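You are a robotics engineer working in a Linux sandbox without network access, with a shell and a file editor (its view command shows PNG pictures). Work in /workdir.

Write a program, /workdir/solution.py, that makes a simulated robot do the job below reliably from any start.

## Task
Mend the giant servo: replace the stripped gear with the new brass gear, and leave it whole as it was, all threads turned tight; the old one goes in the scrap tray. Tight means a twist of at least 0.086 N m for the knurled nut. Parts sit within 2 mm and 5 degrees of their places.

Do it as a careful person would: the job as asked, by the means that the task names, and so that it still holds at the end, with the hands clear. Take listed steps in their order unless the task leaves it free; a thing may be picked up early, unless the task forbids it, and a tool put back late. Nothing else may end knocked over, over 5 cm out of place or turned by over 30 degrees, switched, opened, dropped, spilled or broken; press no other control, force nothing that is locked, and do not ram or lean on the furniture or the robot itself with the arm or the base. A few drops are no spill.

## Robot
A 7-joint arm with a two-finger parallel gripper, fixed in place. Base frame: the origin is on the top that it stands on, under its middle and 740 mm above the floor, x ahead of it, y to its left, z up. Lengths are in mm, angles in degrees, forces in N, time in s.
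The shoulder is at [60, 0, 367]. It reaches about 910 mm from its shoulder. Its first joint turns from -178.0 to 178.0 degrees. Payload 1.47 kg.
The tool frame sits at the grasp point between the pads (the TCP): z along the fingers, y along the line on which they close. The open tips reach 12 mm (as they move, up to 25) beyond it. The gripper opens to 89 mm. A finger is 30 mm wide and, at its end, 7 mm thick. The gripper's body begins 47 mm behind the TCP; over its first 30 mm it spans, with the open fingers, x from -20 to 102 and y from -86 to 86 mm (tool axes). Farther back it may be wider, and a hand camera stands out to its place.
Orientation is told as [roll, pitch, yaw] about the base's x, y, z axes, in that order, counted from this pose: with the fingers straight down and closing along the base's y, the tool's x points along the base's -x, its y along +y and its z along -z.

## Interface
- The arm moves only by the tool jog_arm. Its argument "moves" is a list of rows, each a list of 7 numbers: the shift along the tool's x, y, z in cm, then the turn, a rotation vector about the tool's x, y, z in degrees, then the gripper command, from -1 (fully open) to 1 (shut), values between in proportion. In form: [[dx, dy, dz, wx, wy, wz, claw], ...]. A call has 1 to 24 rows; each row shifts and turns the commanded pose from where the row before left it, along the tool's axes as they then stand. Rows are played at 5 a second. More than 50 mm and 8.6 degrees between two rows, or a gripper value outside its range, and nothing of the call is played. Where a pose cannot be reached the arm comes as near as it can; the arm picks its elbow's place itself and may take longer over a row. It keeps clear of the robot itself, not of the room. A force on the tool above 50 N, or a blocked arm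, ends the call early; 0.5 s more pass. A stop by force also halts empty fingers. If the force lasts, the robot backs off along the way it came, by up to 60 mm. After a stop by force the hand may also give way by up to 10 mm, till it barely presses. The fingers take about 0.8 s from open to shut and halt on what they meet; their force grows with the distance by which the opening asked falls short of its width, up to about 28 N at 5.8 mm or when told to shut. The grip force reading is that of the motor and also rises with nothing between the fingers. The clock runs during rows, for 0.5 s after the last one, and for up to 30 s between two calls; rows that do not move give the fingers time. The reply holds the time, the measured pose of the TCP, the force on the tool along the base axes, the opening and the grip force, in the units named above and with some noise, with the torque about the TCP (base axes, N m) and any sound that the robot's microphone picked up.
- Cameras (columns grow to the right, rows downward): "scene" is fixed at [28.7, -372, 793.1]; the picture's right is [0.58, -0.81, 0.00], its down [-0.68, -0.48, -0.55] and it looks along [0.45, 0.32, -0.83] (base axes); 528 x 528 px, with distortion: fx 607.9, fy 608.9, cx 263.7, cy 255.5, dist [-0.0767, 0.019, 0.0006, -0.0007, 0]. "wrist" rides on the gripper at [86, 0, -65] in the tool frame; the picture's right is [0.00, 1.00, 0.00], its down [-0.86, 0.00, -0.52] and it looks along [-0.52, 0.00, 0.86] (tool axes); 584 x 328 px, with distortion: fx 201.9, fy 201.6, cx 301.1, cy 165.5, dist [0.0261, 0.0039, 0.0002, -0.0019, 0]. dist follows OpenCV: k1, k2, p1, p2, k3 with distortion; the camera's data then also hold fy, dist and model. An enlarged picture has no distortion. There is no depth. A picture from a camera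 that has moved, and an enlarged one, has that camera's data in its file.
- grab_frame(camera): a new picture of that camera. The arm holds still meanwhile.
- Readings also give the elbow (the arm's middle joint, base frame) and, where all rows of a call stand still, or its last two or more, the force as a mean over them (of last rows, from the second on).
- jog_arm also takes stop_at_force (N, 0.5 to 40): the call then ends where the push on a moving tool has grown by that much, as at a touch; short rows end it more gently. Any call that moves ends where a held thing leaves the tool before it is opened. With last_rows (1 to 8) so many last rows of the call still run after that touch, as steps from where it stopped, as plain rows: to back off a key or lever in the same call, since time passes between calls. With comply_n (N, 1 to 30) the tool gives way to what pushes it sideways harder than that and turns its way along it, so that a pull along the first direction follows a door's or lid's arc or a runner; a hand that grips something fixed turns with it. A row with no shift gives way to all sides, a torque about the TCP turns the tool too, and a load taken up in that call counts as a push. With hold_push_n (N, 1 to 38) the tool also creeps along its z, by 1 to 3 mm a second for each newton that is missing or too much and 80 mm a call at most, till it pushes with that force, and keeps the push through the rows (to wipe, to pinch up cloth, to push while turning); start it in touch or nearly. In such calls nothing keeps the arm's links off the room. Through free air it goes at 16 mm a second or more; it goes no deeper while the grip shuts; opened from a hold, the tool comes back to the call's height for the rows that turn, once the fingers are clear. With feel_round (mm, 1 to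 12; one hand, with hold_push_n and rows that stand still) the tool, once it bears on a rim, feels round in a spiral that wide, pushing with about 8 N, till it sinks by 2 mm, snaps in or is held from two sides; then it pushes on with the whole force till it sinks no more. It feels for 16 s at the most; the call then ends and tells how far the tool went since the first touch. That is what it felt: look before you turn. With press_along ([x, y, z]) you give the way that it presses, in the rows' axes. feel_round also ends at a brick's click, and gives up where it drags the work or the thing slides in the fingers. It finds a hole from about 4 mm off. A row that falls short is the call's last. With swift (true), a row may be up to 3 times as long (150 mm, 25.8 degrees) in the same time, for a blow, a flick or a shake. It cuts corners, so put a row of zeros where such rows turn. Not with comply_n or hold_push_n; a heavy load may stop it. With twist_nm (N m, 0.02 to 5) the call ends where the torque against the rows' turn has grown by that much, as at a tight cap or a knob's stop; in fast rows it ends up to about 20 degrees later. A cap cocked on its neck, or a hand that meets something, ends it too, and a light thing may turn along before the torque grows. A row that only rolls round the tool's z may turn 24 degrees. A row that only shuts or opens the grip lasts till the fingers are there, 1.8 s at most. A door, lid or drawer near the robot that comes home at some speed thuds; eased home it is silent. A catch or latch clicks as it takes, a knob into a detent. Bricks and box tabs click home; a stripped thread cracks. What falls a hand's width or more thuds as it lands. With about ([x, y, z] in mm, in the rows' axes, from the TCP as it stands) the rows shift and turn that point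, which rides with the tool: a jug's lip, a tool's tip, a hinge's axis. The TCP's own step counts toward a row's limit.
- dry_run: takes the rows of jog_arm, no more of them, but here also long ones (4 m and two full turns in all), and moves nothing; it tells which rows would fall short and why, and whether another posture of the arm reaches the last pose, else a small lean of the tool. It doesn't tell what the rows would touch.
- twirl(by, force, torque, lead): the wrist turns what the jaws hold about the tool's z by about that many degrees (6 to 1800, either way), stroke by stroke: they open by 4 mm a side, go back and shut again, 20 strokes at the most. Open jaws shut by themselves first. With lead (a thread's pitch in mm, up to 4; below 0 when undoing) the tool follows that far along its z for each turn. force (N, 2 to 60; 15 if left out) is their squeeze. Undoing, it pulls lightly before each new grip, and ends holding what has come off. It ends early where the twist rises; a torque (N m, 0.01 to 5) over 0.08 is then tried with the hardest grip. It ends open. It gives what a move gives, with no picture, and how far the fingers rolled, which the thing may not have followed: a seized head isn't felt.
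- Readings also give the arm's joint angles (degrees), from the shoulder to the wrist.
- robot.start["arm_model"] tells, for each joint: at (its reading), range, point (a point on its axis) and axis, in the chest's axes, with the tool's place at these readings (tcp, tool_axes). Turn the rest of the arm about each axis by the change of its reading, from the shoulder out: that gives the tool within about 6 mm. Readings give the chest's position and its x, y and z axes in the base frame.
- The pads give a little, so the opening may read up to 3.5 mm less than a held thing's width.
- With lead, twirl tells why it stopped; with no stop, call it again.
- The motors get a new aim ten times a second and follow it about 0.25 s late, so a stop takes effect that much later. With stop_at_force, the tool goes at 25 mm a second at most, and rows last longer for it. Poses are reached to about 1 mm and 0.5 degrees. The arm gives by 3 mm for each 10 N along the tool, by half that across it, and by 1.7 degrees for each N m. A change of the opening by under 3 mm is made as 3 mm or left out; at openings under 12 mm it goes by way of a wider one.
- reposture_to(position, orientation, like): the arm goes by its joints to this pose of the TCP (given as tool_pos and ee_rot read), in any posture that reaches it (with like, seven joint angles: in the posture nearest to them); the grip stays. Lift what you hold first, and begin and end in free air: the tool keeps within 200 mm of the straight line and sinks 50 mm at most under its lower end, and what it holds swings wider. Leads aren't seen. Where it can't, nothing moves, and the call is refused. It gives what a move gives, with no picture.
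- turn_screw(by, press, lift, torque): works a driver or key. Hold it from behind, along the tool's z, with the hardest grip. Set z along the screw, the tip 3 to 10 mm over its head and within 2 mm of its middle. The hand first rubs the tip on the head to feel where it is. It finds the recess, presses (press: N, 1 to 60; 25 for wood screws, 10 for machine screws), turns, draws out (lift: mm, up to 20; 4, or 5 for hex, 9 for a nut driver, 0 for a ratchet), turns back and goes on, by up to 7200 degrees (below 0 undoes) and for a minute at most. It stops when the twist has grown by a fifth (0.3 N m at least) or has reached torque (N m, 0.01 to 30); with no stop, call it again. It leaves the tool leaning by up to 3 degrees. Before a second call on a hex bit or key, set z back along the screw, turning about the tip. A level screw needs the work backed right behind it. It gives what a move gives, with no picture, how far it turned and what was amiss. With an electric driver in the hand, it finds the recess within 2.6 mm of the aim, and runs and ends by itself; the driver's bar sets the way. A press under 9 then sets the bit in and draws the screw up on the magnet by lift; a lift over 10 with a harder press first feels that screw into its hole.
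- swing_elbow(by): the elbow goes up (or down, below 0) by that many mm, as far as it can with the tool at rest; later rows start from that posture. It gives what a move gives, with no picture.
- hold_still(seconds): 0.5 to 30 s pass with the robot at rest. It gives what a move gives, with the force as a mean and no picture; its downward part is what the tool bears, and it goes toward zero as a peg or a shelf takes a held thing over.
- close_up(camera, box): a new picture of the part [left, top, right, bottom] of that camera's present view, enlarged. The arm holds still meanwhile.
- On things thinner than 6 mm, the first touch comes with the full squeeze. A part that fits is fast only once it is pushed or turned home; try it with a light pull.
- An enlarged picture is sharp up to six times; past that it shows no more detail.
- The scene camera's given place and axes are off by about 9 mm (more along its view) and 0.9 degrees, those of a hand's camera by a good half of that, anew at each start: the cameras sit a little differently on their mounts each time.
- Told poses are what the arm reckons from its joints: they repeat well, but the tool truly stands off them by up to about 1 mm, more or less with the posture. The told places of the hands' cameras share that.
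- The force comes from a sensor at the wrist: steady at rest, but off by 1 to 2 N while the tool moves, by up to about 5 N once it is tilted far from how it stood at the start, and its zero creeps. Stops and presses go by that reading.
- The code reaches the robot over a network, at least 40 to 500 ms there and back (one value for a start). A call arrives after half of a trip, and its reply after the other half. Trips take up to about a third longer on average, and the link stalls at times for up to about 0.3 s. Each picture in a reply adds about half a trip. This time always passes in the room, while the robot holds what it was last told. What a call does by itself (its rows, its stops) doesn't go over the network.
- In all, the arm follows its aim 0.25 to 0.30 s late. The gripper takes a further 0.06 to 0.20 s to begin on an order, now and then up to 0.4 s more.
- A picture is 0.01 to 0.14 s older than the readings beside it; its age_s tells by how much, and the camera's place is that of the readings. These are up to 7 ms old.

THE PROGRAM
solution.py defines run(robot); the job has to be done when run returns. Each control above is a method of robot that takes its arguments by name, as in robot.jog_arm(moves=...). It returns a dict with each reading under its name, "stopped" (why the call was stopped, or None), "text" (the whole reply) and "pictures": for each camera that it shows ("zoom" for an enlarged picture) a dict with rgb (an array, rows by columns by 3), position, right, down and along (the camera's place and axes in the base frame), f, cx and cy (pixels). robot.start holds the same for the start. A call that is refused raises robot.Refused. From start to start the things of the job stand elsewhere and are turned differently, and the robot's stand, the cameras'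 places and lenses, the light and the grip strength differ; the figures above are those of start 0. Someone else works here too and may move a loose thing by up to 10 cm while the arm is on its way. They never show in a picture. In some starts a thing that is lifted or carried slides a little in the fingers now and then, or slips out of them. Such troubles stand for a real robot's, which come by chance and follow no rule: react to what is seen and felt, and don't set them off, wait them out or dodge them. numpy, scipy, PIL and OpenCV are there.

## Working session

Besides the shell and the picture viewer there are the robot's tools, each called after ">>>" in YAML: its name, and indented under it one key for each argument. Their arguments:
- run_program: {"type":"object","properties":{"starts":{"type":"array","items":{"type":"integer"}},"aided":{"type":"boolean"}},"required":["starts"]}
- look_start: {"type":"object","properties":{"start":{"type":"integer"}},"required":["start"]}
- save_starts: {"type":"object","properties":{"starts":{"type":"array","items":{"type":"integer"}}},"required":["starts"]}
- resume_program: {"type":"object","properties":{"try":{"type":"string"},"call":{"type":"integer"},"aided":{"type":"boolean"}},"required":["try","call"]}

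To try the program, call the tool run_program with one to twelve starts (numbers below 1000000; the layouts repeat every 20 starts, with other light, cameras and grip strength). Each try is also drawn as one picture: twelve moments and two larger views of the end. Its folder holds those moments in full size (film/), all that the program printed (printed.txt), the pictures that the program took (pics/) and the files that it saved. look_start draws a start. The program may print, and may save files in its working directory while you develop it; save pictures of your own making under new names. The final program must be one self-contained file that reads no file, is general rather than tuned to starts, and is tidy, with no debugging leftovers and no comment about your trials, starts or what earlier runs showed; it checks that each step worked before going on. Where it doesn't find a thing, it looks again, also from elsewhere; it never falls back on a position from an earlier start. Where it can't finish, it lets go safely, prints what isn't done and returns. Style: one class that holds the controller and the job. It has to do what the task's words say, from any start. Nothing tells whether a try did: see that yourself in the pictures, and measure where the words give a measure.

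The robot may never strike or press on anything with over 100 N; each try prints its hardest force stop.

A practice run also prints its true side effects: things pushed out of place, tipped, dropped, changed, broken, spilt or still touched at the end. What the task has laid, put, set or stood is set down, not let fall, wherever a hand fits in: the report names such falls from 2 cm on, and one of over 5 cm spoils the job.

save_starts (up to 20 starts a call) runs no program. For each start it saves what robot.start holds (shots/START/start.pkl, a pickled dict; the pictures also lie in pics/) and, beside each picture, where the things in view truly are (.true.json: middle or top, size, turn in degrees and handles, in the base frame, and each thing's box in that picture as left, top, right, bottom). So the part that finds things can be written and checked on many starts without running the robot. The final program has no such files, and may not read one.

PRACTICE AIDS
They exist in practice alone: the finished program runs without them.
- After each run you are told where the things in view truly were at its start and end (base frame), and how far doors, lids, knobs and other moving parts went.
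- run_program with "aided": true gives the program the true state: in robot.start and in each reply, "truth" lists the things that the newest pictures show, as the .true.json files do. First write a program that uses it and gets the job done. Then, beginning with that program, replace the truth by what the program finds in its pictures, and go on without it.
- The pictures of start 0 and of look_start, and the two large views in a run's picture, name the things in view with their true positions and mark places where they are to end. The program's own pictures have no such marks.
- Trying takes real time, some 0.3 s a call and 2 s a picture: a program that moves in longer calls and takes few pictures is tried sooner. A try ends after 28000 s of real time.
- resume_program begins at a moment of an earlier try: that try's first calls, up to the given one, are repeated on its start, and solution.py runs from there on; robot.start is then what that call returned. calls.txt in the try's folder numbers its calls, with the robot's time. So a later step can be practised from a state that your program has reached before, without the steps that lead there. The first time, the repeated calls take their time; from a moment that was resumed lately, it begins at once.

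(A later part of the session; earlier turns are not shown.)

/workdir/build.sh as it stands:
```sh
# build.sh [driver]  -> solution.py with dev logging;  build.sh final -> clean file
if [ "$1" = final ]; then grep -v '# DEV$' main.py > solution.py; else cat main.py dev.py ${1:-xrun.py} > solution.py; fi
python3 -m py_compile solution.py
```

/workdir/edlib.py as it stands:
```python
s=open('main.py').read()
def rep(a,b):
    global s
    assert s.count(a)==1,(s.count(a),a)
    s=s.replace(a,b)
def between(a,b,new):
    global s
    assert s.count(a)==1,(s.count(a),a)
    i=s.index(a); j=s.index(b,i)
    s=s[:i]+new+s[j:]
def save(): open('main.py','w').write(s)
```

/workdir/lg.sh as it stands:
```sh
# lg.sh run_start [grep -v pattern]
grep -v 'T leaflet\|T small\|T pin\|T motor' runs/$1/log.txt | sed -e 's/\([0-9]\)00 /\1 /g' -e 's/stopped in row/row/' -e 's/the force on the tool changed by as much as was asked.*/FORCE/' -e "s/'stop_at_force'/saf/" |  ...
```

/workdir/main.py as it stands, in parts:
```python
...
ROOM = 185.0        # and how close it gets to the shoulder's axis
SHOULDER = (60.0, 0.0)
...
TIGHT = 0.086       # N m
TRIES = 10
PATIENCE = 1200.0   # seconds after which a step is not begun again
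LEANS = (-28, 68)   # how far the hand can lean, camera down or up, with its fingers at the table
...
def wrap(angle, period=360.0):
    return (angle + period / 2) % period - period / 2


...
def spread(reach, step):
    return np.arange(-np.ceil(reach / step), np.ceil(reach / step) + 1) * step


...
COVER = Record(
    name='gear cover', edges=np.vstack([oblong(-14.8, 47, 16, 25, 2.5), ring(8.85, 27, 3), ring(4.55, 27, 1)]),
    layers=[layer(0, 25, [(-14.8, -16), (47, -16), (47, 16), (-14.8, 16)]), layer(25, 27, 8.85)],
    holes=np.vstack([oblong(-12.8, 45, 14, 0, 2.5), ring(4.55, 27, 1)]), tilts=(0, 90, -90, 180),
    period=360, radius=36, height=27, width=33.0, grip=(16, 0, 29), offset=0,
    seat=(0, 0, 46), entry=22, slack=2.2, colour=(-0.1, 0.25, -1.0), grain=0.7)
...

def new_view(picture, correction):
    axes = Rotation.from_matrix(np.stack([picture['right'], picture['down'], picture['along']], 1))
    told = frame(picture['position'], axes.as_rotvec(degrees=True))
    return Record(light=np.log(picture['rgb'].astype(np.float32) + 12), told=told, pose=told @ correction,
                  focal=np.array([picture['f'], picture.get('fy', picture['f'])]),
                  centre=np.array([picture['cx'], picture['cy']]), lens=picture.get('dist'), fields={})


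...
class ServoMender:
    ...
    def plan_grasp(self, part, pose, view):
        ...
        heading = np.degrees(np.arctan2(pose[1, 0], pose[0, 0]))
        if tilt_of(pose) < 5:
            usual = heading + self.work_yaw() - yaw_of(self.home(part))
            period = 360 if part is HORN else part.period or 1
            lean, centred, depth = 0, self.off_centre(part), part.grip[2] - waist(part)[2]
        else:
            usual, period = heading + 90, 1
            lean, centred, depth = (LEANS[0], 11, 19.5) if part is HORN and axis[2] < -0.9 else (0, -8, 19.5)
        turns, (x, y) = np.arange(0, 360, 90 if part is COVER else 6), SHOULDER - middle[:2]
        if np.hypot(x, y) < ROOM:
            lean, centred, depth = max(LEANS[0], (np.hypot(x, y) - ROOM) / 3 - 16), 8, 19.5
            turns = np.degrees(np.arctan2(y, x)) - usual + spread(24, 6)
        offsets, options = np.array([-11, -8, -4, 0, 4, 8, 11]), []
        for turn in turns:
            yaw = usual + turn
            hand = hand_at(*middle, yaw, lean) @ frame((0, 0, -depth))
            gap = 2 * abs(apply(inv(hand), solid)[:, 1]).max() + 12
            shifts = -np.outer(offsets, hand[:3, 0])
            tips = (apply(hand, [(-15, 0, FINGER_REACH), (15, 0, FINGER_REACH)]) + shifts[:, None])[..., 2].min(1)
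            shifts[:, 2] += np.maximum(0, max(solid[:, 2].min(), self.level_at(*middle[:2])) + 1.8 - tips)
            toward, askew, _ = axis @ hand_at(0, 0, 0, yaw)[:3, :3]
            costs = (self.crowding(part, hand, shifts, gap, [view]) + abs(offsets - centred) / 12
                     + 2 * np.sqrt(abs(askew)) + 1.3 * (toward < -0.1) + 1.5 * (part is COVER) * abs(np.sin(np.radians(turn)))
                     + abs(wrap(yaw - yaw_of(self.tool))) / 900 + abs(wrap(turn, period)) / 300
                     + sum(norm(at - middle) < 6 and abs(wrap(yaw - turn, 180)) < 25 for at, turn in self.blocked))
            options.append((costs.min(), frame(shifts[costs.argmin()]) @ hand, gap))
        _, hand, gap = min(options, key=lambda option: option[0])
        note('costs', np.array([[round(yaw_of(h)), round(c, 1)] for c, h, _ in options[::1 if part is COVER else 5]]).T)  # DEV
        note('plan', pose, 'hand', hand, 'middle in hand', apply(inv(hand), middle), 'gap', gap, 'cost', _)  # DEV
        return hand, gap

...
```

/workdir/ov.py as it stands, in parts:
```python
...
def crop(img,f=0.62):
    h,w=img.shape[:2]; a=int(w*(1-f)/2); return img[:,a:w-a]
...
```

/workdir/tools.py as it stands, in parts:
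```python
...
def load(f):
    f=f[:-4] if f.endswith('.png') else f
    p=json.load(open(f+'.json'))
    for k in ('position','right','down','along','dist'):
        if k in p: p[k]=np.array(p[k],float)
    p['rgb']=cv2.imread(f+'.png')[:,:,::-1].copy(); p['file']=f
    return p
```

```bash
cd /workdir && python3 - <<'E'
from edlib import *
rep("""        turns, (x, y) = np.arange(0, 360, 90 if part is COVER else 6), SHOULDER - middle[:2]
        if np.hypot(x, y) < ROOM:
            lean, centred, depth = max(LEANS[0], (np.hypot(x, y) - ROOM) / 3 - 16), 8, 19.5
            turns = np.degrees(np.arctan2(y, x)) - usual + spread(24, 6)
""", """        failed = [yaw for at, yaw in self.blocked if norm(at - middle) < 6]
        turns, inward = np.arange(0, 360, 90 if part is COVER else 6), SHOULDER - middle[:2]
        if norm(inward) < ROOM + 50 * bool(failed):
            lean, centred, depth = np.clip((norm(inward) - ROOM) / 3 - 16, LEANS[0], -16), 8, 19.5
            turns = np.degrees(np.arctan2(inward[1], inward[0])) - usual + spread(24, 6)
""")
rep("""                     + sum(norm(at - middle) < 6 and abs(wrap(yaw - turn, 180)) < 25 for at, turn in self.blocked))
""", """                     + sum(abs(wrap(yaw - other, 180)) < 25 for other in failed))
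""")
save()
E
bash build.sh; bash lg.sh 040_start107 200 | grep "^===\|^SETBACK\|T knurled\|^examine\|^spots\|^FLIP\|^set down\|^plan" | cut -c1-190 | awk '/T knurled/{ if (last!=$4$5) print; last=$4$5; next} {print}' | head -120
```

```text
        T knurled nut [414.0, -52.0, 87.0] 0.0 0
FLIPPED [104.0, 13.6, -110.2, 150.5, 21.9, 36.2, -24.8]
=== pick knurled nut
        T knurled nut [413.0, -52.0, 109.0] 22.0 0
        T knurled nut [414.0, -52.0, 111.0] 23.0 0
        T knurled nut [475.0, 32.0, 112.0] -112.0 0
        T knurled nut [514.0, 33.0, 112.0] -113.0 1
        T knurled nut [514.0, 32.0, 112.0] -113.0 1
        T knurled nut [513.0, 32.0, 6.0] -113.0 0
set down [514.74 31.61 0.50 | -136.1 t0.1] lean 0.0 landing 28.111 [1.8, 33.7, 1.8, 129.8, -3.6, 16.4, 7.0]
=== pick horn
set down [539.31 -64.84 -0.10 | 0.2 t0.0] lean 0.0 landing 26.9 [-7.4, 36.8, -0.2, 123.6, 0.5, 19.4, -7.9]
=== pick gear cover
set down [320.49 67.42 0.11 | -0.3 t0.4] lean 0.0 landing 29.203 [11.9, 20.7, -1.3, 162.7, -11.3, -3.1, 22.4]
=== pick output gear
set down [562.72 6.79 -0.05 | -6.2 t0.7] lean 0.0 landing 25.712 [2.8, 39.0, -1.7, 119.3, 2.6, 21.4, -0.7]
=== pick stripped gear
set down [429.44 137.55 4.45 | -77.0 t0.4] lean 0.0 landing 33.389 [21.3, 27.4, 0.3, 141.9, -0.9, 10.8, 112.3]
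examine stripped gear [429.36 136.27 7.00 | -77.4 t0.0] 0.939 lie [429.46 137.19 5.00 | -0.0 t0.0] 0.435
examine brass gear [558.92 75.74 7.00 | 11.1 t0.0] 0.654 lie [559.31 75.37 8.00 | -0.0 t0.0] 0.528
=== pick brass gear
plan [556.97 77.79 0.00 | 11.1 t0.0] hand [561.11 84.63 28.50 | 58.8 t180.0] middle in hand [8.0, 0.0, 21.62] gap 32.177 cost 0.052
examine output gear [561.86 6.51 0.00 | -6.2 t0.0] 0.915 lie [561.57 6.83 1.00 | -0.0 t0.0] 0.724
=== pick output gear
plan [561.81 6.67 0.00 | -6.2 t0.0] hand [561.81 6.67 27.50 | -56.3 t180.0] middle in hand [0.0, 0.0, 14.1] gap 36.305 cost 0.132
examine gear cover [320.32 67.39 0.00 | -0.4 t0.0] 0.796 lie [319.77 67.34 0.00 | -0.0 t0.0] 0.882
=== pick gear cover
plan [320.19 67.75 0.00 | -0.4 t0.0] hand [336.19 67.65 29.00 | 179.6 t180.0] middle in hand [0.0, 0.0, 16.5] gap 44.0 cost 0.277
examine horn [539.28 -64.56 0.00 | -0.0 t0.0] 0.927 lie [538.91 -64.84 1.00 | -0.0 t0.0] 1.088
=== pick horn
plan [539.25 -64.68 0.00 | -0.0 t0.0] hand [539.25 -64.68 26.80 | -168.1 t180.0] middle in hand [-0.0, 0.0, 21.3] gap 43.755 cost 0.263
examine knurled nut [516.47 30.01 7.00 | -136.1 t0.0] 0.967 lie [516.33 30.00 7.00 | -0.0 t0.0] 0.837
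=== pick knurled nut
plan [514.16 31.67 0.00 | -136.1 t0.0] hand [514.16 31.67 28.00 | -82.1 t180.0] middle in hand [-0.0, 0.0, 21.0] gap 27.117 cost 0.105
        T knurled nut [513.0, 33.0, 112.0] -112.0 0
        T knurled nut [501.0, 7.0, 10.0] -8.0 148
        T knurled nut [506.0, 9.0, 6.0] -4.0 180
SETBACK the knurled nut slipped out of the fingers
examine knurled nut [454.42 -26.67 0.00 | 167.7 t0.0] 0.2 lie [455.46 -23.19 5.88 | -120.0 t47.0] 0.107
spots [1.14, 506.05, 8.93] [0.51, 375.55, -82.57] [0.41, 389.05, -25.57] [0.37, 408.55, -82.57] [0.51, 218.05, 59.93] [0.49, 218.05, -85.57]
examine knurled nut [510.62 8.57 7.00 | -0.0 t0.0] 0.645 lie [508.45 8.53 16.00 | -180.0 t180.0] 0.869
examine3 knurled nut [506.22 8.57 11.00 | -180.0 t180.0] [506.22, 8.57, 4.0] 0.805 [-179.9, 44.9, -44.7]
=== pick knurled nut
plan [506.22 8.57 11.00 | -180.0 t180.0] hand [507.06 16.53 26.80 | -96.0 t180.0] middle in hand [-8.0, -0.0, 22.8] gap 27.117 cost 0.088
        T knurled nut [505.0, 9.0, 6.0] -4.0 179
        T knurled nut [596.0, 44.0, 113.0] -15.0 179
        T knurled nut [607.0, 83.0, 114.0] -15.0 179
        T knurled nut [611.0, 93.0, 113.0] -15.0 157
        T knurled nut [610.0, 92.0, 112.0] -15.0 158
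        T knurled nut [613.0, 100.0, 115.0] -15.0 135
        T knurled nut [615.0, 108.0, 119.0] -16.0 112
        T knurled nut [614.0, 107.0, 15.0] -16.0 112
        T knurled nut [615.0, 107.0, 10.0] -16.0 112
set down [614.42 101.34 11.56 | 178.1 t112.2] lean 68.0 landing 25.197 [-26.8, 60.3, 17.8, 101.4, 75.7, 55.2, -156.1]
        T knurled nut [611.0, 105.0, 7.0] -12.0 90
examine knurled nut [606.75 108.37 7.00 | 178.1 t0.0] 0.237 lie [609.39 105.11 19.00 | -180.0 t180.0] 0.281
examine3 knurled nut [610.34 98.71 8.60 | 169.0 t90.0] [611.68, 105.58, 8.6] 0.394 [-17.6, 27.1, -152.8]
=== pick knurled nut
plan [610.34 98.71 8.60 | 169.0 t90.0] hand [613.21 113.44 28.10 | -101.0 t180.0] middle in hand [-8.0, 0.0, 19.5] gap 27.2 cost 0.528
        T knurled nut [610.0, 105.0, 7.0] -11.0 89
        T knurled nut [611.0, 105.0, 115.0] -11.0 89
        T knurled nut [595.0, 44.0, 114.0] -17.0 89
        T knurled nut [608.0, 80.0, 116.0] -17.0 89
        T knurled nut [609.0, 89.0, 112.0] -26.0 67
        T knurled nut [613.0, 97.0, 116.0] -33.0 44
        T knurled nut [613.0, 96.0, 115.0] -33.0 44
        T knurled nut [615.0, 104.0, 120.0] -38.0 21
set down [615.56 100.18 1.94 | 163.3 t21.4] lean 68.0 landing 25.038 [-18.2, 59.7, 7.3, 99.6, 81.4, 63.2, -156.9]
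        T knurled nut [615.0, 101.0, 6.0] -39.0 0
examine knurled nut [615.36 100.41 0.00 | 163.3 t0.0] 1.077 lie [614.87 100.64 1.00 | -0.0 t0.0] 0.834
=== pick knurled nut
plan [615.26 100.51 0.00 | 163.3 t0.0] hand [615.26 100.51 28.00 | 49.3 t180.0] middle in hand [-0.0, -0.0, 21.0] gap 27.117 cost 0.139
        T knurled nut [614.0, 101.0, 6.0] -39.0 0
        T knurled nut [615.0, 102.0, 17.0] -39.0 0
        T knurled nut [442.0, -7.0, 12.0] -165.0 148
        T knurled nut [443.0, -7.0, 8.0] -149.0 153
SETBACK the knurled nut slipped out of the fingers
examine knurled nut [486.34 -18.24 0.00 | -105.7 t0.0] 0.137 lie [468.34 -18.07 15.60 | 180.0 t90.0] 0.095
spots [0.53, 443.05, -9.07] [0.43, 381.55, -25.57] [0.39, 371.05, -82.57] [0.33, 405.55, -84.07] [0.48, 237.55, -73.57] [0.46, 239.05, 71.93]
examine knurled nut [445.59 -5.45 7.00 | -0.0 t0.0] 0.491 lie [448.63 -12.77 9.88 | -157.0 t47.0] 0.545
examine3 knurled nut [443.59 -5.05 14.00 | -180.0 t180.0] [443.59, -5.05, 7.0] 0.435 [179.8, 44.6, -0.1]
=== pick knurled nut
plan [443.59 -5.05 14.00 | -180.0 t180.0] hand [443.59 2.95 29.80 | -90.0 t180.0] middle in hand [-8.0, 0.0, 22.8] gap 27.2 cost 0.300
        T knurled nut [596.0, 44.0, 113.0] -167.0 154
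        T knurled nut [607.0, 81.0, 114.0] -167.0 154
        T knurled nut [610.0, 90.0, 112.0] -164.0 176
        T knurled nut [610.0, 91.0, 112.0] -163.0 176
        T knurled nut [612.0, 97.0, 112.0] -165.0 161
        T knurled nut [612.0, 98.0, 112.0] -165.0 161
        T knurled nut [615.0, 105.0, 118.0] -170.0 138
        T knurled nut [615.0, 106.0, 118.0] -170.0 138
        T knurled nut [615.0, 105.0, 14.0] -170.0 138
set down [614.52 100.35 13.22 | 163.4 t111.5] lean 68.0 landing 25.144 [138.7, -66.5, -145.5, 102.5, 59.8, 43.1, -150.8]
        T knurled nut [618.0, 116.0, 6.0] -164.0 180
FLIPPED [175.4, -32.6, -164.8, 107.2, -12.7, 41.7, -54.7]
examine knurled nut [617.62 115.68 0.00 | 163.4 t0.0] 0.751 lie [616.27 115.76 17.00 | -180.0 t180.0] 1.026
examine3 knurled nut [619.02 115.28 11.00 | -180.0 t180.0] [619.02, 115.28, 4.0] 0.877 [-17.5, 72.3, -152.3]
=== pick knurled nut
plan [619.02 115.28 11.00 | -180.0 t180.0] hand [626.84 113.62 26.80 | 168.0 t180.0] middle in hand [-8.0, 0.0, 22.8] gap 27.179 cost 0.045
        T knurled nut [618.0, 115.0, 6.0] -171.0 180
        T knurled nut [597.0, 47.0, 113.0] -86.0 180
        T knurled nut [596.0, 47.0, 113.0] -86.0 180
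        T knurled nut [608.0, 85.0, 114.0] -86.0 180
        T knurled nut [610.0, 93.0, 112.0] -84.0 157
        T knurled nut [610.0, 92.0, 112.0] -84.0 157
        T knurled nut [613.0, 102.0, 116.0] -78.0 135
        T knurled nut [615.0, 109.0, 121.0] -61.0 112
        T knurled nut [615.0, 108.0, 120.0] -61.0 112
        T knurled nut [615.0, 109.0, 16.0] -61.0 112
set down [614.62 104.03 10.51 | -102.9 t112.4] lean 68.0 landing 25.168 [-23.1, 59.9, 13.9, 100.8, 78.0, 57.8, -156.4]
        T knurled nut [614.0, 107.0, 7.0] -18.0 90
examine knurled nut [611.41 109.21 0.00 | -102.9 t0.0] 0.328 lie [617.90 107.37 6.88 | -102.0 t47.0] 0.277
examine3 knurled nut [613.06 100.72 7.60 | 165.0 t90.0] [614.88, 107.48, 7.6] 0.436 [-17.3, 73.0, -152.0]
=== pick knurled nut
plan [613.06 100.72 7.60 | 165.0 t90.0] hand [616.95 115.21 27.10 | -105.0 t180.0] middle in hand [-8.0, 0.0, 19.5] gap 27.2 cost 0.358
        T knurled nut [614.0, 106.0, 8.0] -14.0 90
        T knurled nut [613.0, 106.0, 19.0] -15.0 90
        T knurled nut [596.0, 45.0, 115.0] -15.0 89
        T knurled nut [596.0, 44.0, 115.0] -16.0 90
        T knurled nut [607.0, 80.0, 116.0] -17.0 90
```

```bash
cd /workdir && sed -i 's/^TRIES = 10$/TRIES = 16/' main.py && bash build.sh && cat > ok.py <<'E'
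import sys,glob,re
for d in sorted(glob.glob(f'runs/{sys.argv[1]}_*')):
    t=open(d+'/printed.txt').read()
    print(d[5:], '|'.join(l.replace('Setback: ','') for l in t.strip().split('\n'))[:400])
E
```

```text
(no output)
```

>>> run_program:
  starts: [112,113,114,115,116,117,118,119,120,121,122,123]
  aided: true

```text
start 112: the program ran to its end; ended at 698 s after 414 calls; force stops 0; side effects: none; picture: runs/044_start112/film.png
truly, at the start (base frame, mm): brass gear middle [424.0, -286.0, 8.0], turned -145.0 degrees; round servo horn middle [464.0, -202.0, 78.0], turned 0.0 degrees; gear cover middle [480.0, -202.0, 60.0], turned 0.0 degrees; knurled nut middle [464.0, -202.0, 87.0], turned 0.0 degrees; scrap tray top [480.0, -2.0, 4.0], turned 0.0 degrees; pin board middle [270.0, -192.0, 9.0], turned 0.0 degrees
truly, at the end (base frame, mm): round servo horn middle [464.0, -202.0, 78.0], turned 0.0 degrees; gear cover middle [480.0, -202.0, 60.0], turned 0.0 degrees; knurled nut middle [464.0, -202.0, 87.0], turned 18.0 degrees; stripped gear middle [480.0, -9.0, 12.0], turned -75.0 degrees; scrap tray top [480.0, -2.0, 4.0], turned 0.0 degrees; scrap tray middle [480.0, -2.0, 13.0], turned 0.0 degrees; leaflet middle [511.0, 167.0, 133.0], turned 3.0 degrees; pin board middle [270.0, -192.0, 9.0], turned 0.0 degrees; small battery light middle [780.0, -182.0, 50.0], turned 98.0 degrees
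Setback: the brass gear slipped out of the fingers.
The servo is mended.

start 113: the program ran to its end; ended at 676 s after 405 calls; force stops 0; side effects: none; picture: runs/044_start113/film.png
truly, at the start (base frame, mm): brass gear middle [-45.0, -590.0, 8.0], turned 96.0 degrees; round servo horn middle [48.0, -614.0, 78.0], turned -90.0 degrees; gear cover middle [48.0, -630.0, 60.0], turned -90.0 degrees; knurled nut middle [48.0, -614.0, 87.0], turned -90.0 degrees; scrap tray top [248.0, -630.0, 4.0], turned -90.0 degrees; pin board middle [58.0, -420.0, 9.0], turned -90.0 degrees; scrap tray middle [248.0, -630.0, 13.0], turned -90.0 degrees
truly, at the end (base frame, mm): round servo horn middle [48.0, -614.0, 78.0], turned -90.0 degrees; gear cover middle [48.0, -630.0, 60.0], turned -90.0 degrees; knurled nut middle [48.0, -614.0, 87.0], turned 56.0 degrees; stripped gear middle [243.0, -627.0, 12.0], turned -180.0 degrees; scrap tray top [248.0, -630.0, 4.0], turned -90.0 degrees; scrap tray middle [248.0, -630.0, 13.0], turned -90.0 degrees; leaflet middle [412.0, -622.0, 133.0], turned -87.0 degrees; pin board middle [58.0, -420.0, 9.0], turned -90.0 degrees; small battery light middle [68.0, -930.0, 50.0], turned 8.0 degrees
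The servo is mended.

start 114: the program ran to its end; ended at 1924 s after 1023 calls; force stops 0; side effects: none; picture: runs/044_start114/film.png
truly, at the start (base frame, mm): brass gear middle [319.0, -353.0, 8.0], turned 177.0 degrees; round servo horn middle [468.0, -400.0, 78.0], turned -45.0 degrees; gear cover middle [480.0, -411.0, 60.0], turned -45.0 degrees; knurled nut middle [468.0, -400.0, 87.0], turned -45.0 degrees; scrap tray top [621.0, -270.0, 4.0], turned -45.0 degrees; pin board middle [338.0, -256.0, 9.0], turned -45.0 degrees
truly, at the end (base frame, mm): round servo horn middle [468.0, -400.0, 78.0], turned -45.0 degrees; gear cover middle [480.0, -411.0, 60.0], turned -45.0 degrees; knurled nut middle [538.0, -111.0, 7.0], turned -176.0 degrees; stripped gear middle [615.0, -273.0, 12.0], turned -135.0 degrees; scrap tray top [621.0, -270.0, 4.0], turned -45.0 degrees; scrap tray middle [621.0, -270.0, 13.0], turned -45.0 degrees; small battery light middle [706.0, -609.0, 50.0], turned 53.0 degrees; pin board middle [338.0, -256.0, 9.0], turned -45.0 degrees; leaflet middle [677.0, -103.0, 133.0], turned -45.0 degrees
Setback: the knurled nut slipped out of the fingers.
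Setback: the knurled nut was not found.
Setback: the knurled nut was not found.
Setback: the knurled nut was not found.
Setback: the knurled nut was not found.
Setback: the knurled nut was not found.
Stopped: a step failed again and again. Not done: fit the knurled nut, see that the stripped gear is in the scrap tray, leave the gear cover latched.

start 115: the program ran to its end; ended at 687 s after 389 calls; force stops 0; side effects: none; picture: runs/044_start115/film.png
truly, at the start (base frame, mm): brass gear middle [394.0, -144.0, 8.0], turned -145.0 degrees; round servo horn middle [414.0, -52.0, 78.0], turned 0.0 degrees; gear cover middle [430.0, -52.0, 60.0], turned 0.0 degrees; knurled nut middle [414.0, -52.0, 87.0], turned 0.0 degrees; scrap tray top [430.0, 148.0, 4.0], turned 0.0 degrees; scrap tray middle [430.0, 148.0, 13.0], turned 0.0 degrees; leaflet middle [462.0, 319.0, 133.0], turned 1.0 degrees; small battery light middle [730.0, -32.0, 50.0], turned 98.0 degrees; pin board middle [220.0, -42.0, 9.0], turned 0.0 degrees
truly, at the end (base frame, mm): round servo horn middle [414.0, -52.0, 78.0], turned 0.0 degrees; gear cover middle [430.0, -52.0, 60.0], turned 0.0 degrees; knurled nut middle [414.0, -52.0, 87.0], turned 24.0 degrees; stripped gear middle [428.0, 140.0, 12.0], turned -90.0 degrees; scrap tray top [430.0, 148.0, 4.0], turned 0.0 degrees; scrap tray middle [430.0, 148.0, 13.0], turned 0.0 degrees; leaflet middle [462.0, 319.0, 133.0], turned 1.0 degrees; pin board middle [220.0, -42.0, 9.0], turned 0.0 degrees; small battery light middle [730.0, -32.0, 50.0], turned 98.0 degrees
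The servo is mended.

start 116: the program ran to its end; ended at 643 s after 405 calls; force stops 0; side effects: none; picture: runs/044_start116/film.png
truly, at the start (base frame, mm): brass gear middle [457.0, -111.0, 8.0], turned -84.0 degrees; round servo horn middle [414.0, -202.0, 78.0], turned 0.0 degrees; gear cover middle [430.0, -202.0, 60.0], turned 0.0 degrees; knurled nut middle [414.0, -202.0, 87.0], turned 0.0 degrees; scrap tray top [430.0, -2.0, 4.0], turned 0.0 degrees; leaflet middle [518.0, 159.0, 133.0], turned 1.0 degrees; scrap tray middle [430.0, -2.0, 13.0], turned 0.0 degrees
truly, at the end (base frame, mm): round servo horn middle [413.0, -202.0, 78.0], turned -1.0 degrees; gear cover middle [430.0, -202.0, 60.0], turned 0.0 degrees; knurled nut middle [414.0, -202.0, 87.0], turned 70.0 degrees; stripped gear middle [428.0, -10.0, 12.0], turned -90.0 degrees; scrap tray top [430.0, -2.0, 4.0], turned 0.0 degrees; scrap tray middle [430.0, -2.0, 13.0], turned 0.0 degrees; leaflet middle [518.0, 159.0, 133.0], turned 1.0 degrees; pin board middle [220.0, -192.0, 9.0], turned 0.0 degrees; small battery light middle [730.0, -182.0, 50.0], turned 98.0 degrees
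The servo is mended.

start 117: the program ran to its end; ended at 652 s after 390 calls; force stops 0; side effects: none; picture: runs/044_start117/film.png
truly, at the start (base frame, mm): brass gear middle [401.0, -116.0, 14.0], turned 150.0 degrees; round servo horn middle [364.0, -152.0, 78.0], turned 0.0 degrees; gear cover middle [380.0, -152.0, 60.0], turned 0.0 degrees; knurled nut middle [364.0, -152.0, 87.0], turned 0.0 degrees; scrap tray top [380.0, 48.0, 4.0], turned 0.0 degrees; pin board middle [170.0, -142.0, 9.0], turned 0.0 degrees
truly, at the end (base frame, mm): round servo horn middle [364.0, -153.0, 78.0], turned 0.0 degrees; gear cover middle [380.0, -152.0, 60.0], turned 0.0 degrees; knurled nut middle [364.0, -152.0, 87.0], turned -110.0 degrees; stripped gear middle [378.0, 40.0, 12.0], turned -90.0 degrees; scrap tray top [380.0, 48.0, 4.0], turned 0.0 degrees; scrap tray middle [380.0, 48.0, 13.0], turned 0.0 degrees; leaflet middle [406.0, 217.0, 133.0], turned -2.0 degrees; pin board middle [170.0, -142.0, 9.0], turned 0.0 degrees; small battery light middle [680.0, -132.0, 50.0], turned 98.0 degrees
The servo is mended.

start 118: the program ran to its end; ended at 609 s after 403 calls; force stops 0; side effects: none; picture: runs/044_start118/film.png
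truly, at the start (base frame, mm): brass gear middle [541.0, -172.0, 14.0], turned -160.0 degrees; round servo horn middle [464.0, -152.0, 78.0], turned 0.0 degrees; gear cover middle [480.0, -152.0, 60.0], turned 0.0 degrees; knurled nut middle [464.0, -152.0, 87.0], turned 0.0 degrees; scrap tray top [480.0, 48.0, 4.0], turned 0.0 degrees; pin board middle [270.0, -142.0, 9.0], turned 0.0 degrees; scrap tray middle [480.0, 48.0, 13.0], turned 0.0 degrees
truly, at the end (base frame, mm): round servo horn middle [464.0, -152.0, 78.0], turned 0.0 degrees; gear cover middle [480.0, -152.0, 60.0], turned 0.0 degrees; knurled nut middle [464.0, -152.0, 87.0], turned 26.0 degrees; stripped gear middle [475.0, 40.0, 12.0], turned -105.0 degrees; scrap tray top [480.0, 48.0, 4.0], turned 0.0 degrees; scrap tray middle [480.0, 48.0, 13.0], turned 0.0 degrees; leaflet middle [469.0, 219.0, 133.0], turned -3.0 degrees; pin board middle [270.0, -142.0, 9.0], turned 0.0 degrees; small battery light middle [780.0, -132.0, 50.0], turned 98.0 degrees
The servo is mended.

start 119: the program ran to its end; ended at 630 s after 385 calls; force stops 0; side effects: none; picture: runs/044_start119/film.png
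truly, at the start (base frame, mm): brass gear middle [379.0, -54.0, 8.0], turned 127.0 degrees; round servo horn middle [364.0, -152.0, 78.0], turned 0.0 degrees; gear cover middle [380.0, -152.0, 60.0], turned 0.0 degrees; knurled nut middle [364.0, -152.0, 87.0], turned 0.0 degrees; scrap tray top [380.0, 48.0, 4.0], turned 0.0 degrees; pin board middle [170.0, -142.0, 9.0], turned 0.0 degrees
truly, at the end (base frame, mm): round servo horn middle [364.0, -152.0, 78.0], turned -1.0 degrees; gear cover middle [380.0, -152.0, 60.0], turned 0.0 degrees; knurled nut middle [364.0, -152.0, 87.0], turned -116.0 degrees; stripped gear middle [378.0, 41.0, 12.0], turned -90.0 degrees; scrap tray top [380.0, 48.0, 4.0], turned 0.0 degrees; scrap tray middle [380.0, 48.0, 13.0], turned 0.0 degrees; leaflet middle [379.0, 207.0, 133.0], turned 1.0 degrees; pin board middle [170.0, -142.0, 9.0], turned 0.0 degrees; small battery light middle [680.0, -132.0, 50.0], turned 98.0 degrees
The servo is mended.

start 120: the program ran to its end; ended at 684 s after 423 calls; force stops 0; side effects: none; picture: runs/044_start120/film.png
truly, at the start (base frame, mm): brass gear middle [246.0, -122.0, 16.0], turned 138.0 degrees; round servo horn middle [414.0, -52.0, 78.0], turned 0.0 degrees; gear cover middle [430.0, -52.0, 60.0], turned 0.0 degrees; knurled nut middle [414.0, -52.0, 87.0], turned 0.0 degrees; scrap tray top [325.0, 40.0, 4.0], turned 178.0 degrees; scrap tray middle [325.0, 40.0, 13.0], turned 178.0 degrees; leaflet middle [427.0, 229.0, 133.0], turned 6.0 degrees; small battery light middle [730.0, -32.0, 50.0], turned 98.0 degrees; pin board middle [241.0, -141.0, 9.0], turned -29.0 degrees
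truly, at the end (base frame, mm): round servo horn middle [414.0, -52.0, 78.0], turned 0.0 degrees; gear cover middle [430.0, -52.0, 60.0], turned 0.0 degrees; knurled nut middle [414.0, -52.0, 87.0], turned -146.0 degrees; stripped gear middle [320.0, 28.0, 12.0], turned -105.0 degrees; scrap tray top [325.0, 40.0, 4.0], turned 178.0 degrees; scrap tray middle [325.0, 40.0, 13.0], turned 178.0 degrees; leaflet middle [427.0, 229.0, 133.0], turned 6.0 degrees; pin board middle [241.0, -141.0, 9.0], turned -29.0 degrees; small battery light middle [730.0, -32.0, 50.0], turned 98.0 degrees
Setback: the output gear is not where it was seen.
The servo is mended.

start 121: the program ran to its end; ended at 611 s after 402 calls; force stops 0; side effects: none; picture: runs/044_start121/film.png
truly, at the start (base frame, mm): brass gear middle [507.0, -7.0, 8.0], turned 156.0 degrees; round servo horn middle [464.0, -102.0, 78.0], turned 0.0 degrees; gear cover middle [480.0, -102.0, 60.0], turned 0.0 degrees; knurled nut middle [464.0, -102.0, 87.0], turned 0.0 degrees; scrap tray top [480.0, 98.0, 4.0], turned 0.0 degrees; scrap tray middle [480.0, 98.0, 13.0], turned 0.0 degrees; leaflet middle [560.0, 270.0, 133.0], turned -3.0 degrees; pin board middle [270.0, -92.0, 9.0], turned 0.0 degrees
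truly, at the end (base frame, mm): round servo horn middle [464.0, -103.0, 78.0], turned 0.0 degrees; gear cover middle [480.0, -102.0, 60.0], turned 0.0 degrees; knurled nut middle [464.0, -102.0, 87.0], turned 28.0 degrees; stripped gear middle [475.0, 89.0, 12.0], turned -105.0 degrees; scrap tray top [480.0, 98.0, 4.0], turned 0.0 degrees; scrap tray middle [480.0, 98.0, 13.0], turned 0.0 degrees; leaflet middle [560.0, 270.0, 133.0], turned -3.0 degrees; pin board middle [270.0, -92.0, 9.0], turned 0.0 degrees; small battery light middle [780.0, -82.0, 50.0], turned 98.0 degrees
The servo is mended.

start 122: the program ran to its end; ended at 738 s after 410 calls; force stops 0; side effects: none; picture: runs/044_start122/film.png
truly, at the start (base frame, mm): brass gear middle [235.0, 342.0, 8.0], turned 104.0 degrees; round servo horn middle [400.0, 397.0, 78.0], turned 45.0 degrees; gear cover middle [412.0, 409.0, 60.0], turned 45.0 degrees; knurled nut middle [400.0, 397.0, 87.0], turned 45.0 degrees; scrap tray top [369.0, 502.0, 4.0], turned 62.0 degrees; leaflet middle [196.0, 646.0, 133.0], turned 61.0 degrees
truly, at the end (base frame, mm): round servo horn middle [400.0, 397.0, 78.0], turned 45.0 degrees; gear cover middle [412.0, 409.0, 60.0], turned 45.0 degrees; knurled nut middle [400.0, 397.0, 87.0], turned 25.0 degrees; stripped gear middle [363.0, 509.0, 12.0], turned 120.0 degrees; scrap tray top [369.0, 502.0, 4.0], turned 62.0 degrees; scrap tray middle [369.0, 502.0, 13.0], turned 62.0 degrees; leaflet middle [196.0, 646.0, 133.0], turned 61.0 degrees; small battery light middle [610.0, 635.0, 50.0], turned 143.0 degrees; pin board middle [256.0, 267.0, 9.0], turned 45.0 degrees
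The servo is mended.

start 123: the program ran to its end; ended at 804 s after 408 calls; force stops 0; side effects: none; picture: runs/044_start123/film.png
truly, at the start (base frame, mm): brass gear middle [345.0, -299.0, 8.0], turned -89.0 degrees; round servo horn middle [414.0, -152.0, 78.0], turned 0.0 degrees; gear cover middle [430.0, -152.0, 60.0], turned 0.0 degrees; knurled nut middle [414.0, -152.0, 87.0], turned 0.0 degrees; scrap tray top [430.0, 48.0, 4.0], turned 0.0 degrees; leaflet middle [390.0, 217.0, 133.0], turned -1.0 degrees; scrap tray middle [430.0, 48.0, 13.0], turned 0.0 degrees; small battery light middle [730.0, -132.0, 50.0], turned 98.0 degrees; pin board middle [220.0, -142.0, 9.0], turned 0.0 degrees
truly, at the end (base frame, mm): round servo horn middle [414.0, -152.0, 78.0], turned 0.0 degrees; gear cover middle [430.0, -152.0, 60.0], turned 0.0 degrees; knurled nut middle [414.0, -152.0, 87.0], turned -162.0 degrees; stripped gear middle [428.0, 40.0, 12.0], turned -90.0 degrees; scrap tray top [430.0, 48.0, 4.0], turned 0.0 degrees; scrap tray middle [430.0, 48.0, 13.0], turned 0.0 degrees; leaflet middle [390.0, 217.0, 133.0], turned -1.0 degrees; pin board middle [220.0, -142.0, 9.0], turned 0.0 degrees; small battery light middle [730.0, -132.0, 50.0], turned 98.0 degrees
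The servo is mended.
```

```bash
cd /workdir && bash lg.sh 044_start114 250 | awk '/SETBACK the knurled nut slipped/{f=1} {if(f)print; else buf[NR]=$0; n=NR} ' > /tmp/a.txt; bash lg.sh 044_start114 200 | grep -B14 "SETBACK the knurled nut slipped" | cut -c1-200; grep -v "close_up\|jog\|colour" /tmp/a.txt | head -50 | cut -c1-230
```

```text
    #311 473.3 jog 1  [437.8, -200.4, 27.6] [0.0, 0.0, -44.1] F [-0.01, -0.03, 0.1] Tz -0.010 gap 14.8 28.0 J7 156.4 E 566.0   
        T knurled nut [437.0, -200.0, 6.0] -21.0 0
    #312 474.5 jog 3  [438.2, -200.5, 39.4] [0.0, 0.0, -44.2] F [-0.2, 0.0, -0.1] Tz -0.010 gap 14.8 28.3 J7 158.0 E 574.1   
        T knurled nut [437.0, -200.0, 17.0] -21.0 0
    #313 475.9 jog 4  [437.7, -199.8, 135.3] [0.0, 0.1, -44.2] F [0.0, 0.4, -0.1] Tz -0.020 gap 14.8 27.7 J7 169.7 E 620.9   
        T knurled nut [437.0, -199.0, 113.0] -21.0 0
    #314 close_up wrist real 597 
        T knurled nut [437.0, -200.0, 113.0] -21.0 0
in hand knurled nut was [0.6, 0.0, 27.6] now [0.84, -0.06, 27.6] yaw 0.0 0.607 full [-0.46, -0.04, 28.7] [-0.15, -0.65, 0.85] 0.624
    #315 479.8 jog 22  [461.5, -346.7, 134.9] [0.3, 0.0, 87.6] F [-0.1, 0.3, -0.1] Tz 0.0 gap 0.0 22.6 J7 37.3 E 595.1 {'heard': 'thud'} row 17: the held thing left the tool; the commanded pose is now
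        T knurled nut [487.0, -133.0, 15.0] -120.0 132
    #316 481.1 jog 1  [461.9, -347.0, 134.7] [0.3, 0.1, 87.5] F [0.09, 0.18, -0.16] Tz -0.010 gap 27.0 0.1 J7 37.5 E 593.9   
        T knurled nut [538.0, -111.0, 7.0] -176.0 90
    #317 481.9 jog 1  [461.9, -347.0, 134.7] [0.3, 0.1, 87.5] F [0.2, 0.2, -0.3] Tz 0.0 gap 27.0 0.0 J7 37.5 E 593.9   
SETBACK the knurled nut slipped out of the fingers
SETBACK the knurled nut slipped out of the fingers
examine knurled nut [459.75 -357.61 7.00 | -62.4 t0.0] 0.216 lie [463.01 -350.45 9.88 | -23.0 t47.0] 0.195
examine3 knurled nut [459.76 -346.07 1.88 | 15.0 t47.0] [461.09, -351.02, 6.65] 0.049 [87.5, -137.2, -47.3]
    #326 grab_frame wrist real 626 
stands pin board [339.72 -256.78 0.00 | 135.9 t0.0]
spots [0.4, 437.04, -410.74] [0.39, 455.04, -428.74] [0.33, 491.04, -376.24] [0.3, 462.54, -341.74] [0.36, 618.54, -266.74] [0.42, 212.04, -574.24]
examine knurled nut [425.84 -397.23 7.00 | -0.0 t0.0] 0.266 lie [447.76 -400.23 9.60 | 138.0 t90.0] 0.386
examine knurled nut [464.23 -427.96 7.00 | -0.0 t0.0] 0.101 lie [465.76 -418.03 11.60 | 138.0 t90.0] 0.306
examine knurled nut [478.03 -387.77 7.00 | -0.0 t0.0] 0.123 lie [474.03 -393.98 13.60 | 154.0 t90.0] 0.196
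    #335 grab_frame wrist real 644 
stands scrap tray [623.53 -269.07 0.00 | 135.8 t0.0]
spots [0.38, 453.54, -430.24] [0.37, 473.04, -449.74] [0.32, 506.04, -395.74] [0.35, 620.04, -274.24] [0.22, 462.54, -344.74] [0.22, 411.54, -394.24]
examine knurled nut [472.54 -443.33 7.00 | -0.0 t0.0] 0.137 lie [483.41 -459.95 4.88 | -154.0 t47.0] 0.094
examine knurled nut [510.76 -400.51 0.00 | -0.0 t0.0] 0.086 lie [497.75 -413.23 16.60 | 135.0 t90.0] 0.341
examine3 knurled nut [511.59 -419.00 14.60 | -48.0 t90.0] [506.39, -423.68, 14.6] 0.093 [-44.5, 45.6, 135.6]
examine knurled nut [615.27 -269.51 0.00 | -0.0 t0.0] 0.205 lie [623.63 -272.08 10.88 | -82.0 t47.0] 0.099
    #349 grab_frame wrist real 677 
stands pin board [337.70 -258.05 0.00 | 135.7 t0.0]
spots [0.4, 428.04, -389.74] [0.33, 456.54, -436.24] [0.27, 459.54, -343.24] [0.27, 491.04, -377.74] [0.28, 498.54, -478.24] [0.25, 546.54, -430.24]
examine knurled nut [441.49 -400.66 0.00 | -0.0 t0.0] 0.356 lie [446.12 -404.83 6.60 | -138.0 t90.0] 0.383
examine3 knurled nut [454.13 -396.91 6.60 | -135.0 t90.0] [449.18, -391.96, 6.6] 0.074 [-134.5, 135.3, 0.6]
examine knurled nut [455.13 -351.62 7.00 | -0.0 t0.0] 0.269 lie [463.83 -348.63 5.88 | -60.0 t47.0] 0.205
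examine3 knurled nut [456.18 -345.04 6.60 | 41.0 t90.0] [460.78, -350.32, 6.6] 0.093 [0.5, 90.7, -134.5]
examine knurled nut [500.51 -466.79 7.00 | -0.0 t0.0] 0.250 lie [496.93 -476.72 2.88 | 150.0 t47.0] 0.423
examine3 knurled nut [502.38 -470.00 5.60 | -45.0 t90.0] [497.43, -474.95, 5.6] 0.165 [-89.3, 0.3, 90.4]
    #371 grab_frame wrist real 729 
stands scrap tray [624.17 -267.11 0.00 | 135.0 t0.0] pin board [339.17 -258.86 0.00 | 135.0 t0.0]
spots [0.35, 458.04, -364.24] [0.32, 501.54, -382.24] [0.3, 447.54, -421.24] [0.32, 588.54, -292.24] [0.33, 605.04, -308.74] [0.29, 503.04, -478.24]
examine knurled nut [447.93 -370.84 7.00 | -0.0 t0.0] 0.157 lie [461.10 -373.37 5.60 | -83.0 t90.0] 0.275
examine knurled nut [488.83 -392.40 7.00 | -0.0 t0.0] 0.1 lie [504.91 -394.80 1.88 | 49.0 t47.0] 0.117
examine knurled nut [454.65 -416.40 0.00 | -0.0 t0.0] 0.104 lie [458.66 -410.93 5.60 | 138.0 t90.0] 0.337
    #380 grab_frame wrist real 747 
stands scrap tray [623.04 -268.99 0.00 | 135.0 t0.0]
spots [0.36, 498.54, -389.74] [0.36, 459.54, -433.24] [0.31, 581.04, -290.74] [0.24, 462.54, -344.74] [0.33, 620.04, -269.74] [0.28, 500.04, -479.74]
examine knurled nut [578.87 -288.87 7.00 | -0.0 t0.0] 0.173 lie [577.60 -289.78 9.88 | 135.0 t47.0] 0.066
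examine knurled nut [423.17 -391.15 0.00 | -0.0 t0.0] 0.259 lie [416.64 -388.87 9.88 | 67.0 t47.0] 0.225
examine3 knurled nut [414.65 -390.69 1.88 | 67.0 t47.0] [419.36, -392.7, 6.65] 0.094 [-179.3, -89.4, 135.5]
examine knurled nut [542.59 -430.33 0.00 | -0.0 t0.0] 0.193 lie [545.73 -442.12 5.60 | -132.0 t90.0] 0.188
examine3 knurled nut [541.93 -431.03 -2.00 | -0.0 t0.0] [541.93, -431.03, 5.0] 0.039 [-134.6, -44.5, 45.7]
stood [541.94, -430.99, -2.0] 6 1
    #398 grab_frame wrist real 790 
stands scrap tray [622.29 -265.99 0.00 | 135.0 t0.0] pin board [339.08 -257.44 0.00 | 135.4 t0.0]
spots [0.42, 477.54, -367.24] [0.39, 441.54, -370.24] [0.39, 437.04, -409.24] [0.35, 617.04, -266.74] [0.29, 581.04, -287.74] [0.32, 293.04, -230.74]
examine knurled nut [465.91 -356.87 7.00 | -0.0 t0.0] 0.231 lie [471.22 -365.28 6.60 | -34.0 t90.0] 0.258
examine3 knurled nut [461.32 -379.32 2.88 | -64.0 t47.0] [456.72, -381.56, 7.65] 0.007 [135.2, -135.0, 0.0]
examine knurled nut [446.23 -380.67 0.00 | -0.0 t0.0] 0.227 lie [445.74 -379.84 9.00 | -180.0 t180.0] 0.170
examine knurled nut [306.40 -242.70 7.00 | -0.0 t0.0] 0.078 lie [274.11 -214.03 11.88 | 68.0 t47.0] 0.118
examine knurled nut [421.58 -389.32 7.00 | -0.0 t0.0] 0.157 lie [421.59 -394.06 12.88 | 112.0 t47.0] 0.148
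examine knurled nut [447.04 -408.21 0.00 | -0.0 t0.0] 0.156 lie [431.02 -393.69 13.60 | -11.0 t90.0] 0.164
examine knurled nut [457.36 -422.30 7.00 | -0.0 t0.0] 0.146 lie [459.10 -448.31 9.60 | -138.0 t90.0] 0.223
```

View /workdir/runs/044_start114/film.png

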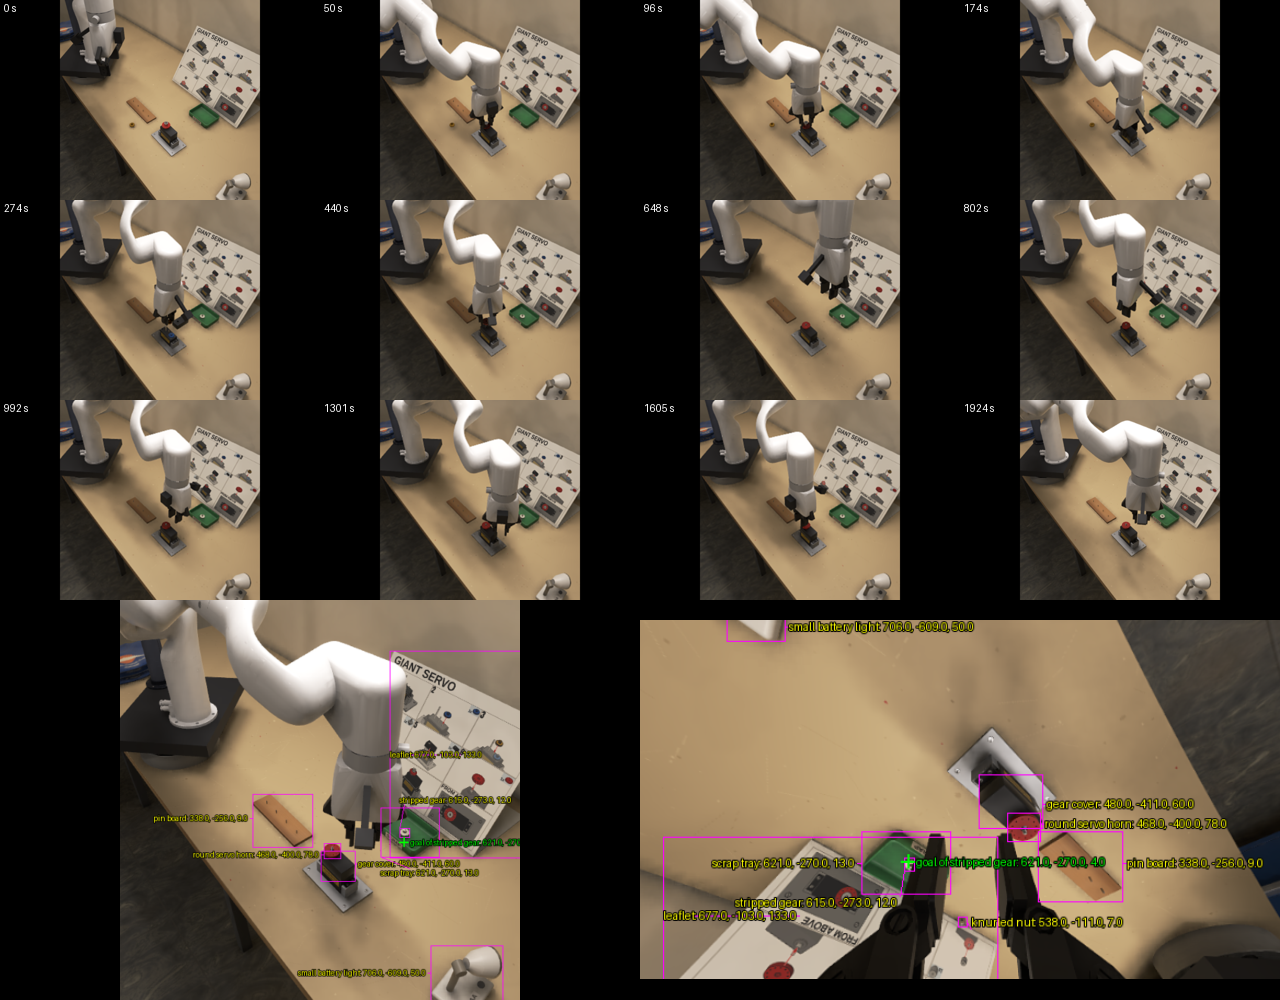

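```bash
cd /workdir && cat > crop.py <<'E'
import json,sys,glob,numpy as np,cv2
from PIL import Image
g={}; exec(open('/workdir/main.py').read(),g)
run=sys.argv[1]; p=np.array(list(map(float,sys.argv[2].split(',')))); first=int(sys.argv[3])
tiles=[]
for f in sorted(glob.glob(f'runs/{run}/pics/*_wrist.json'), key=lambda f:int(f.split('/')[-1].split('_')[0])):
    if int(f.split('/')[-1].split('_')[0])<first: continue
    d=json.load(open(f)); d['rgb']=np.array(Image.open(f[:-4]+'png').convert('RGB'))
    v=g['new_view'](d,np.eye(4)); u,w=g['project'](v,p)
    im=cv2.copyMakeBorder(d['rgb'],50,50,50,50,0)
    if not(0<u<584 and 0<w<328): continue
    t=cv2.resize(im[int(w):int(w)+100,int(u):int(u)+100],None,fx=3,fy=3,interpolation=cv2.INTER_CUBIC)
    cv2.putText(t,f.split('/')[-1][:4],(3,15),0,0.5,(255,0,0)); tiles.append(t)
    if len(tiles)==8: break
while len(tiles)%4: tiles.append(np.zeros_like(tiles[0]))
Image.fromarray(np.vstack([np.hstack(tiles[i:i+4]) for i in range(0,len(tiles),4)])).save('/workdir/crop.png')
E
python3 crop.py 044_start114 538,-111,7 315; python3 - <<'E'
import json,glob
for s in (14,0,2,4,8):
    for f in glob.glob(f'/workdir/shots/{s}/pics/*.true.json'):
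        t=json.load(open(f)); t=t if isinstance(t,list) else t.get('things',t)
        for x in t:
            if 'leaf' in x['name']: print(s,{k:v for k,v in x.items() if k!='box'})
E
```

```text
2 {'name': 'leaflet', 'centre': [196.0, 646.0, 133.0], 'size': [420.0, 193.0, 265.0], 'yaw': 61.0, 'tilt': 0, 'foot_top_z': [0.0, 265.0]}
2 {'name': 'leaflet', 'centre': [196.0, 646.0, 133.0], 'size': [420.0, 193.0, 265.0], 'yaw': 61.0, 'tilt': 0, 'foot_top_z': [0.0, 265.0]}
8 {'name': 'leaflet', 'centre': [443.0, 150.0, 133.0], 'size': [420.0, 193.0, 265.0], 'yaw': -9.0, 'tilt': 0, 'foot_top_z': [0.0, 265.0]}
8 {'name': 'leaflet', 'centre': [443.0, 150.0, 133.0], 'size': [420.0, 193.0, 265.0], 'yaw': -9.0, 'tilt': 0, 'foot_top_z': [0.0, 265.0]}
```

View /workdir/crop.png

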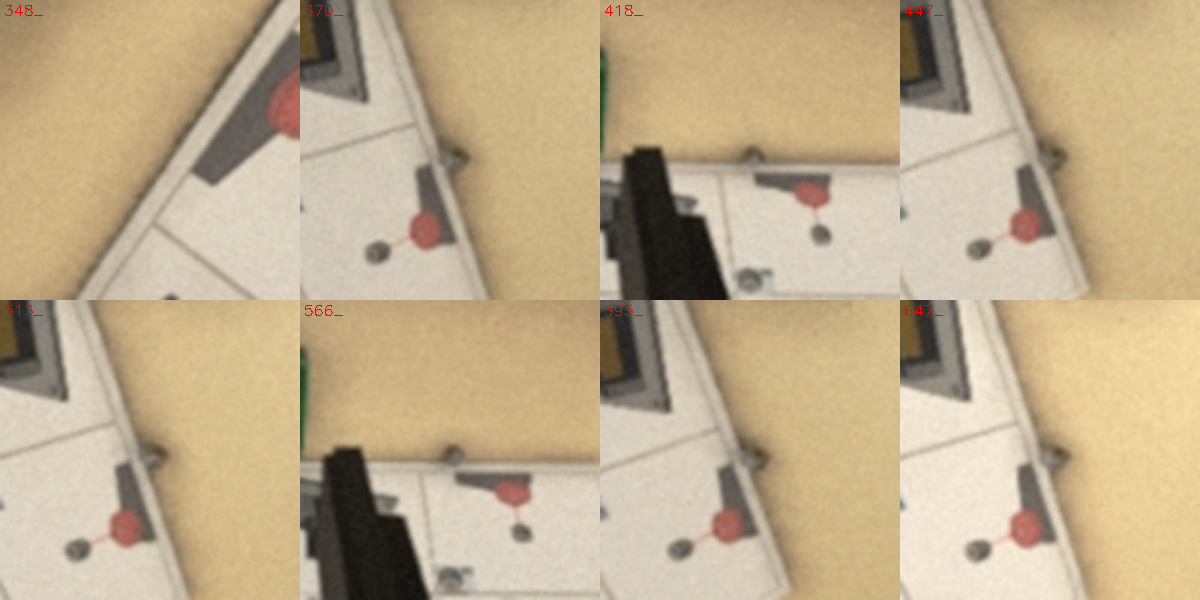

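```bash
cd /workdir && cat slips.py; ls runs | cut -d_ -f1 | sort | uniq -c | tail -22 | tr '\n' ' '
```

```text
import re,glob,sys,numpy as np
for f in sorted(glob.glob('runs/%s*/log.txt'%(sys.argv[1] if len(sys.argv)>1 else ''))):
    L=open(f).read().split('\n'); servo=None
    for i,l in enumerate(L):
        m=re.match(r'servo \[(\S+) (\S+) \S+ \| (\S+)',l)
        if m: servo=np.array(list(map(float,m.groups())))
        if 'SETBACK' in l and 'slipped' in l:
            calls=[x for x in L[max(0,i-14):i] if x.startswith('    #') and ' jog ' in x]
            k=[j for j,x in enumerate(calls) if 'left the tool' in x or 'gap 0.0' in x]
            if not k: print(f,l); continue
            x=calls[k[0]]; p=np.array(eval(re.search(r'\[[^\]]*\]',x).group(0)))
            d=p[:2]-servo[:2]; a=np.radians(servo[2]); r=[d@[np.cos(a),np.sin(a)],d@[-np.sin(a),np.cos(a)]]
            print(f[5:-8],l[8:28],'rel',np.round(r),'z',p[2],re.sub(r'\[.*J7','',x.strip())[:110])
      1 023       1 024      10 025      12 026       4 027       6 028      12 029       1 030       1 031      12 032      12 033      12 034      12 035       1 036       1 037      12 038      12 039       4 040       1 041       1 042       4 043      12 044 
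```

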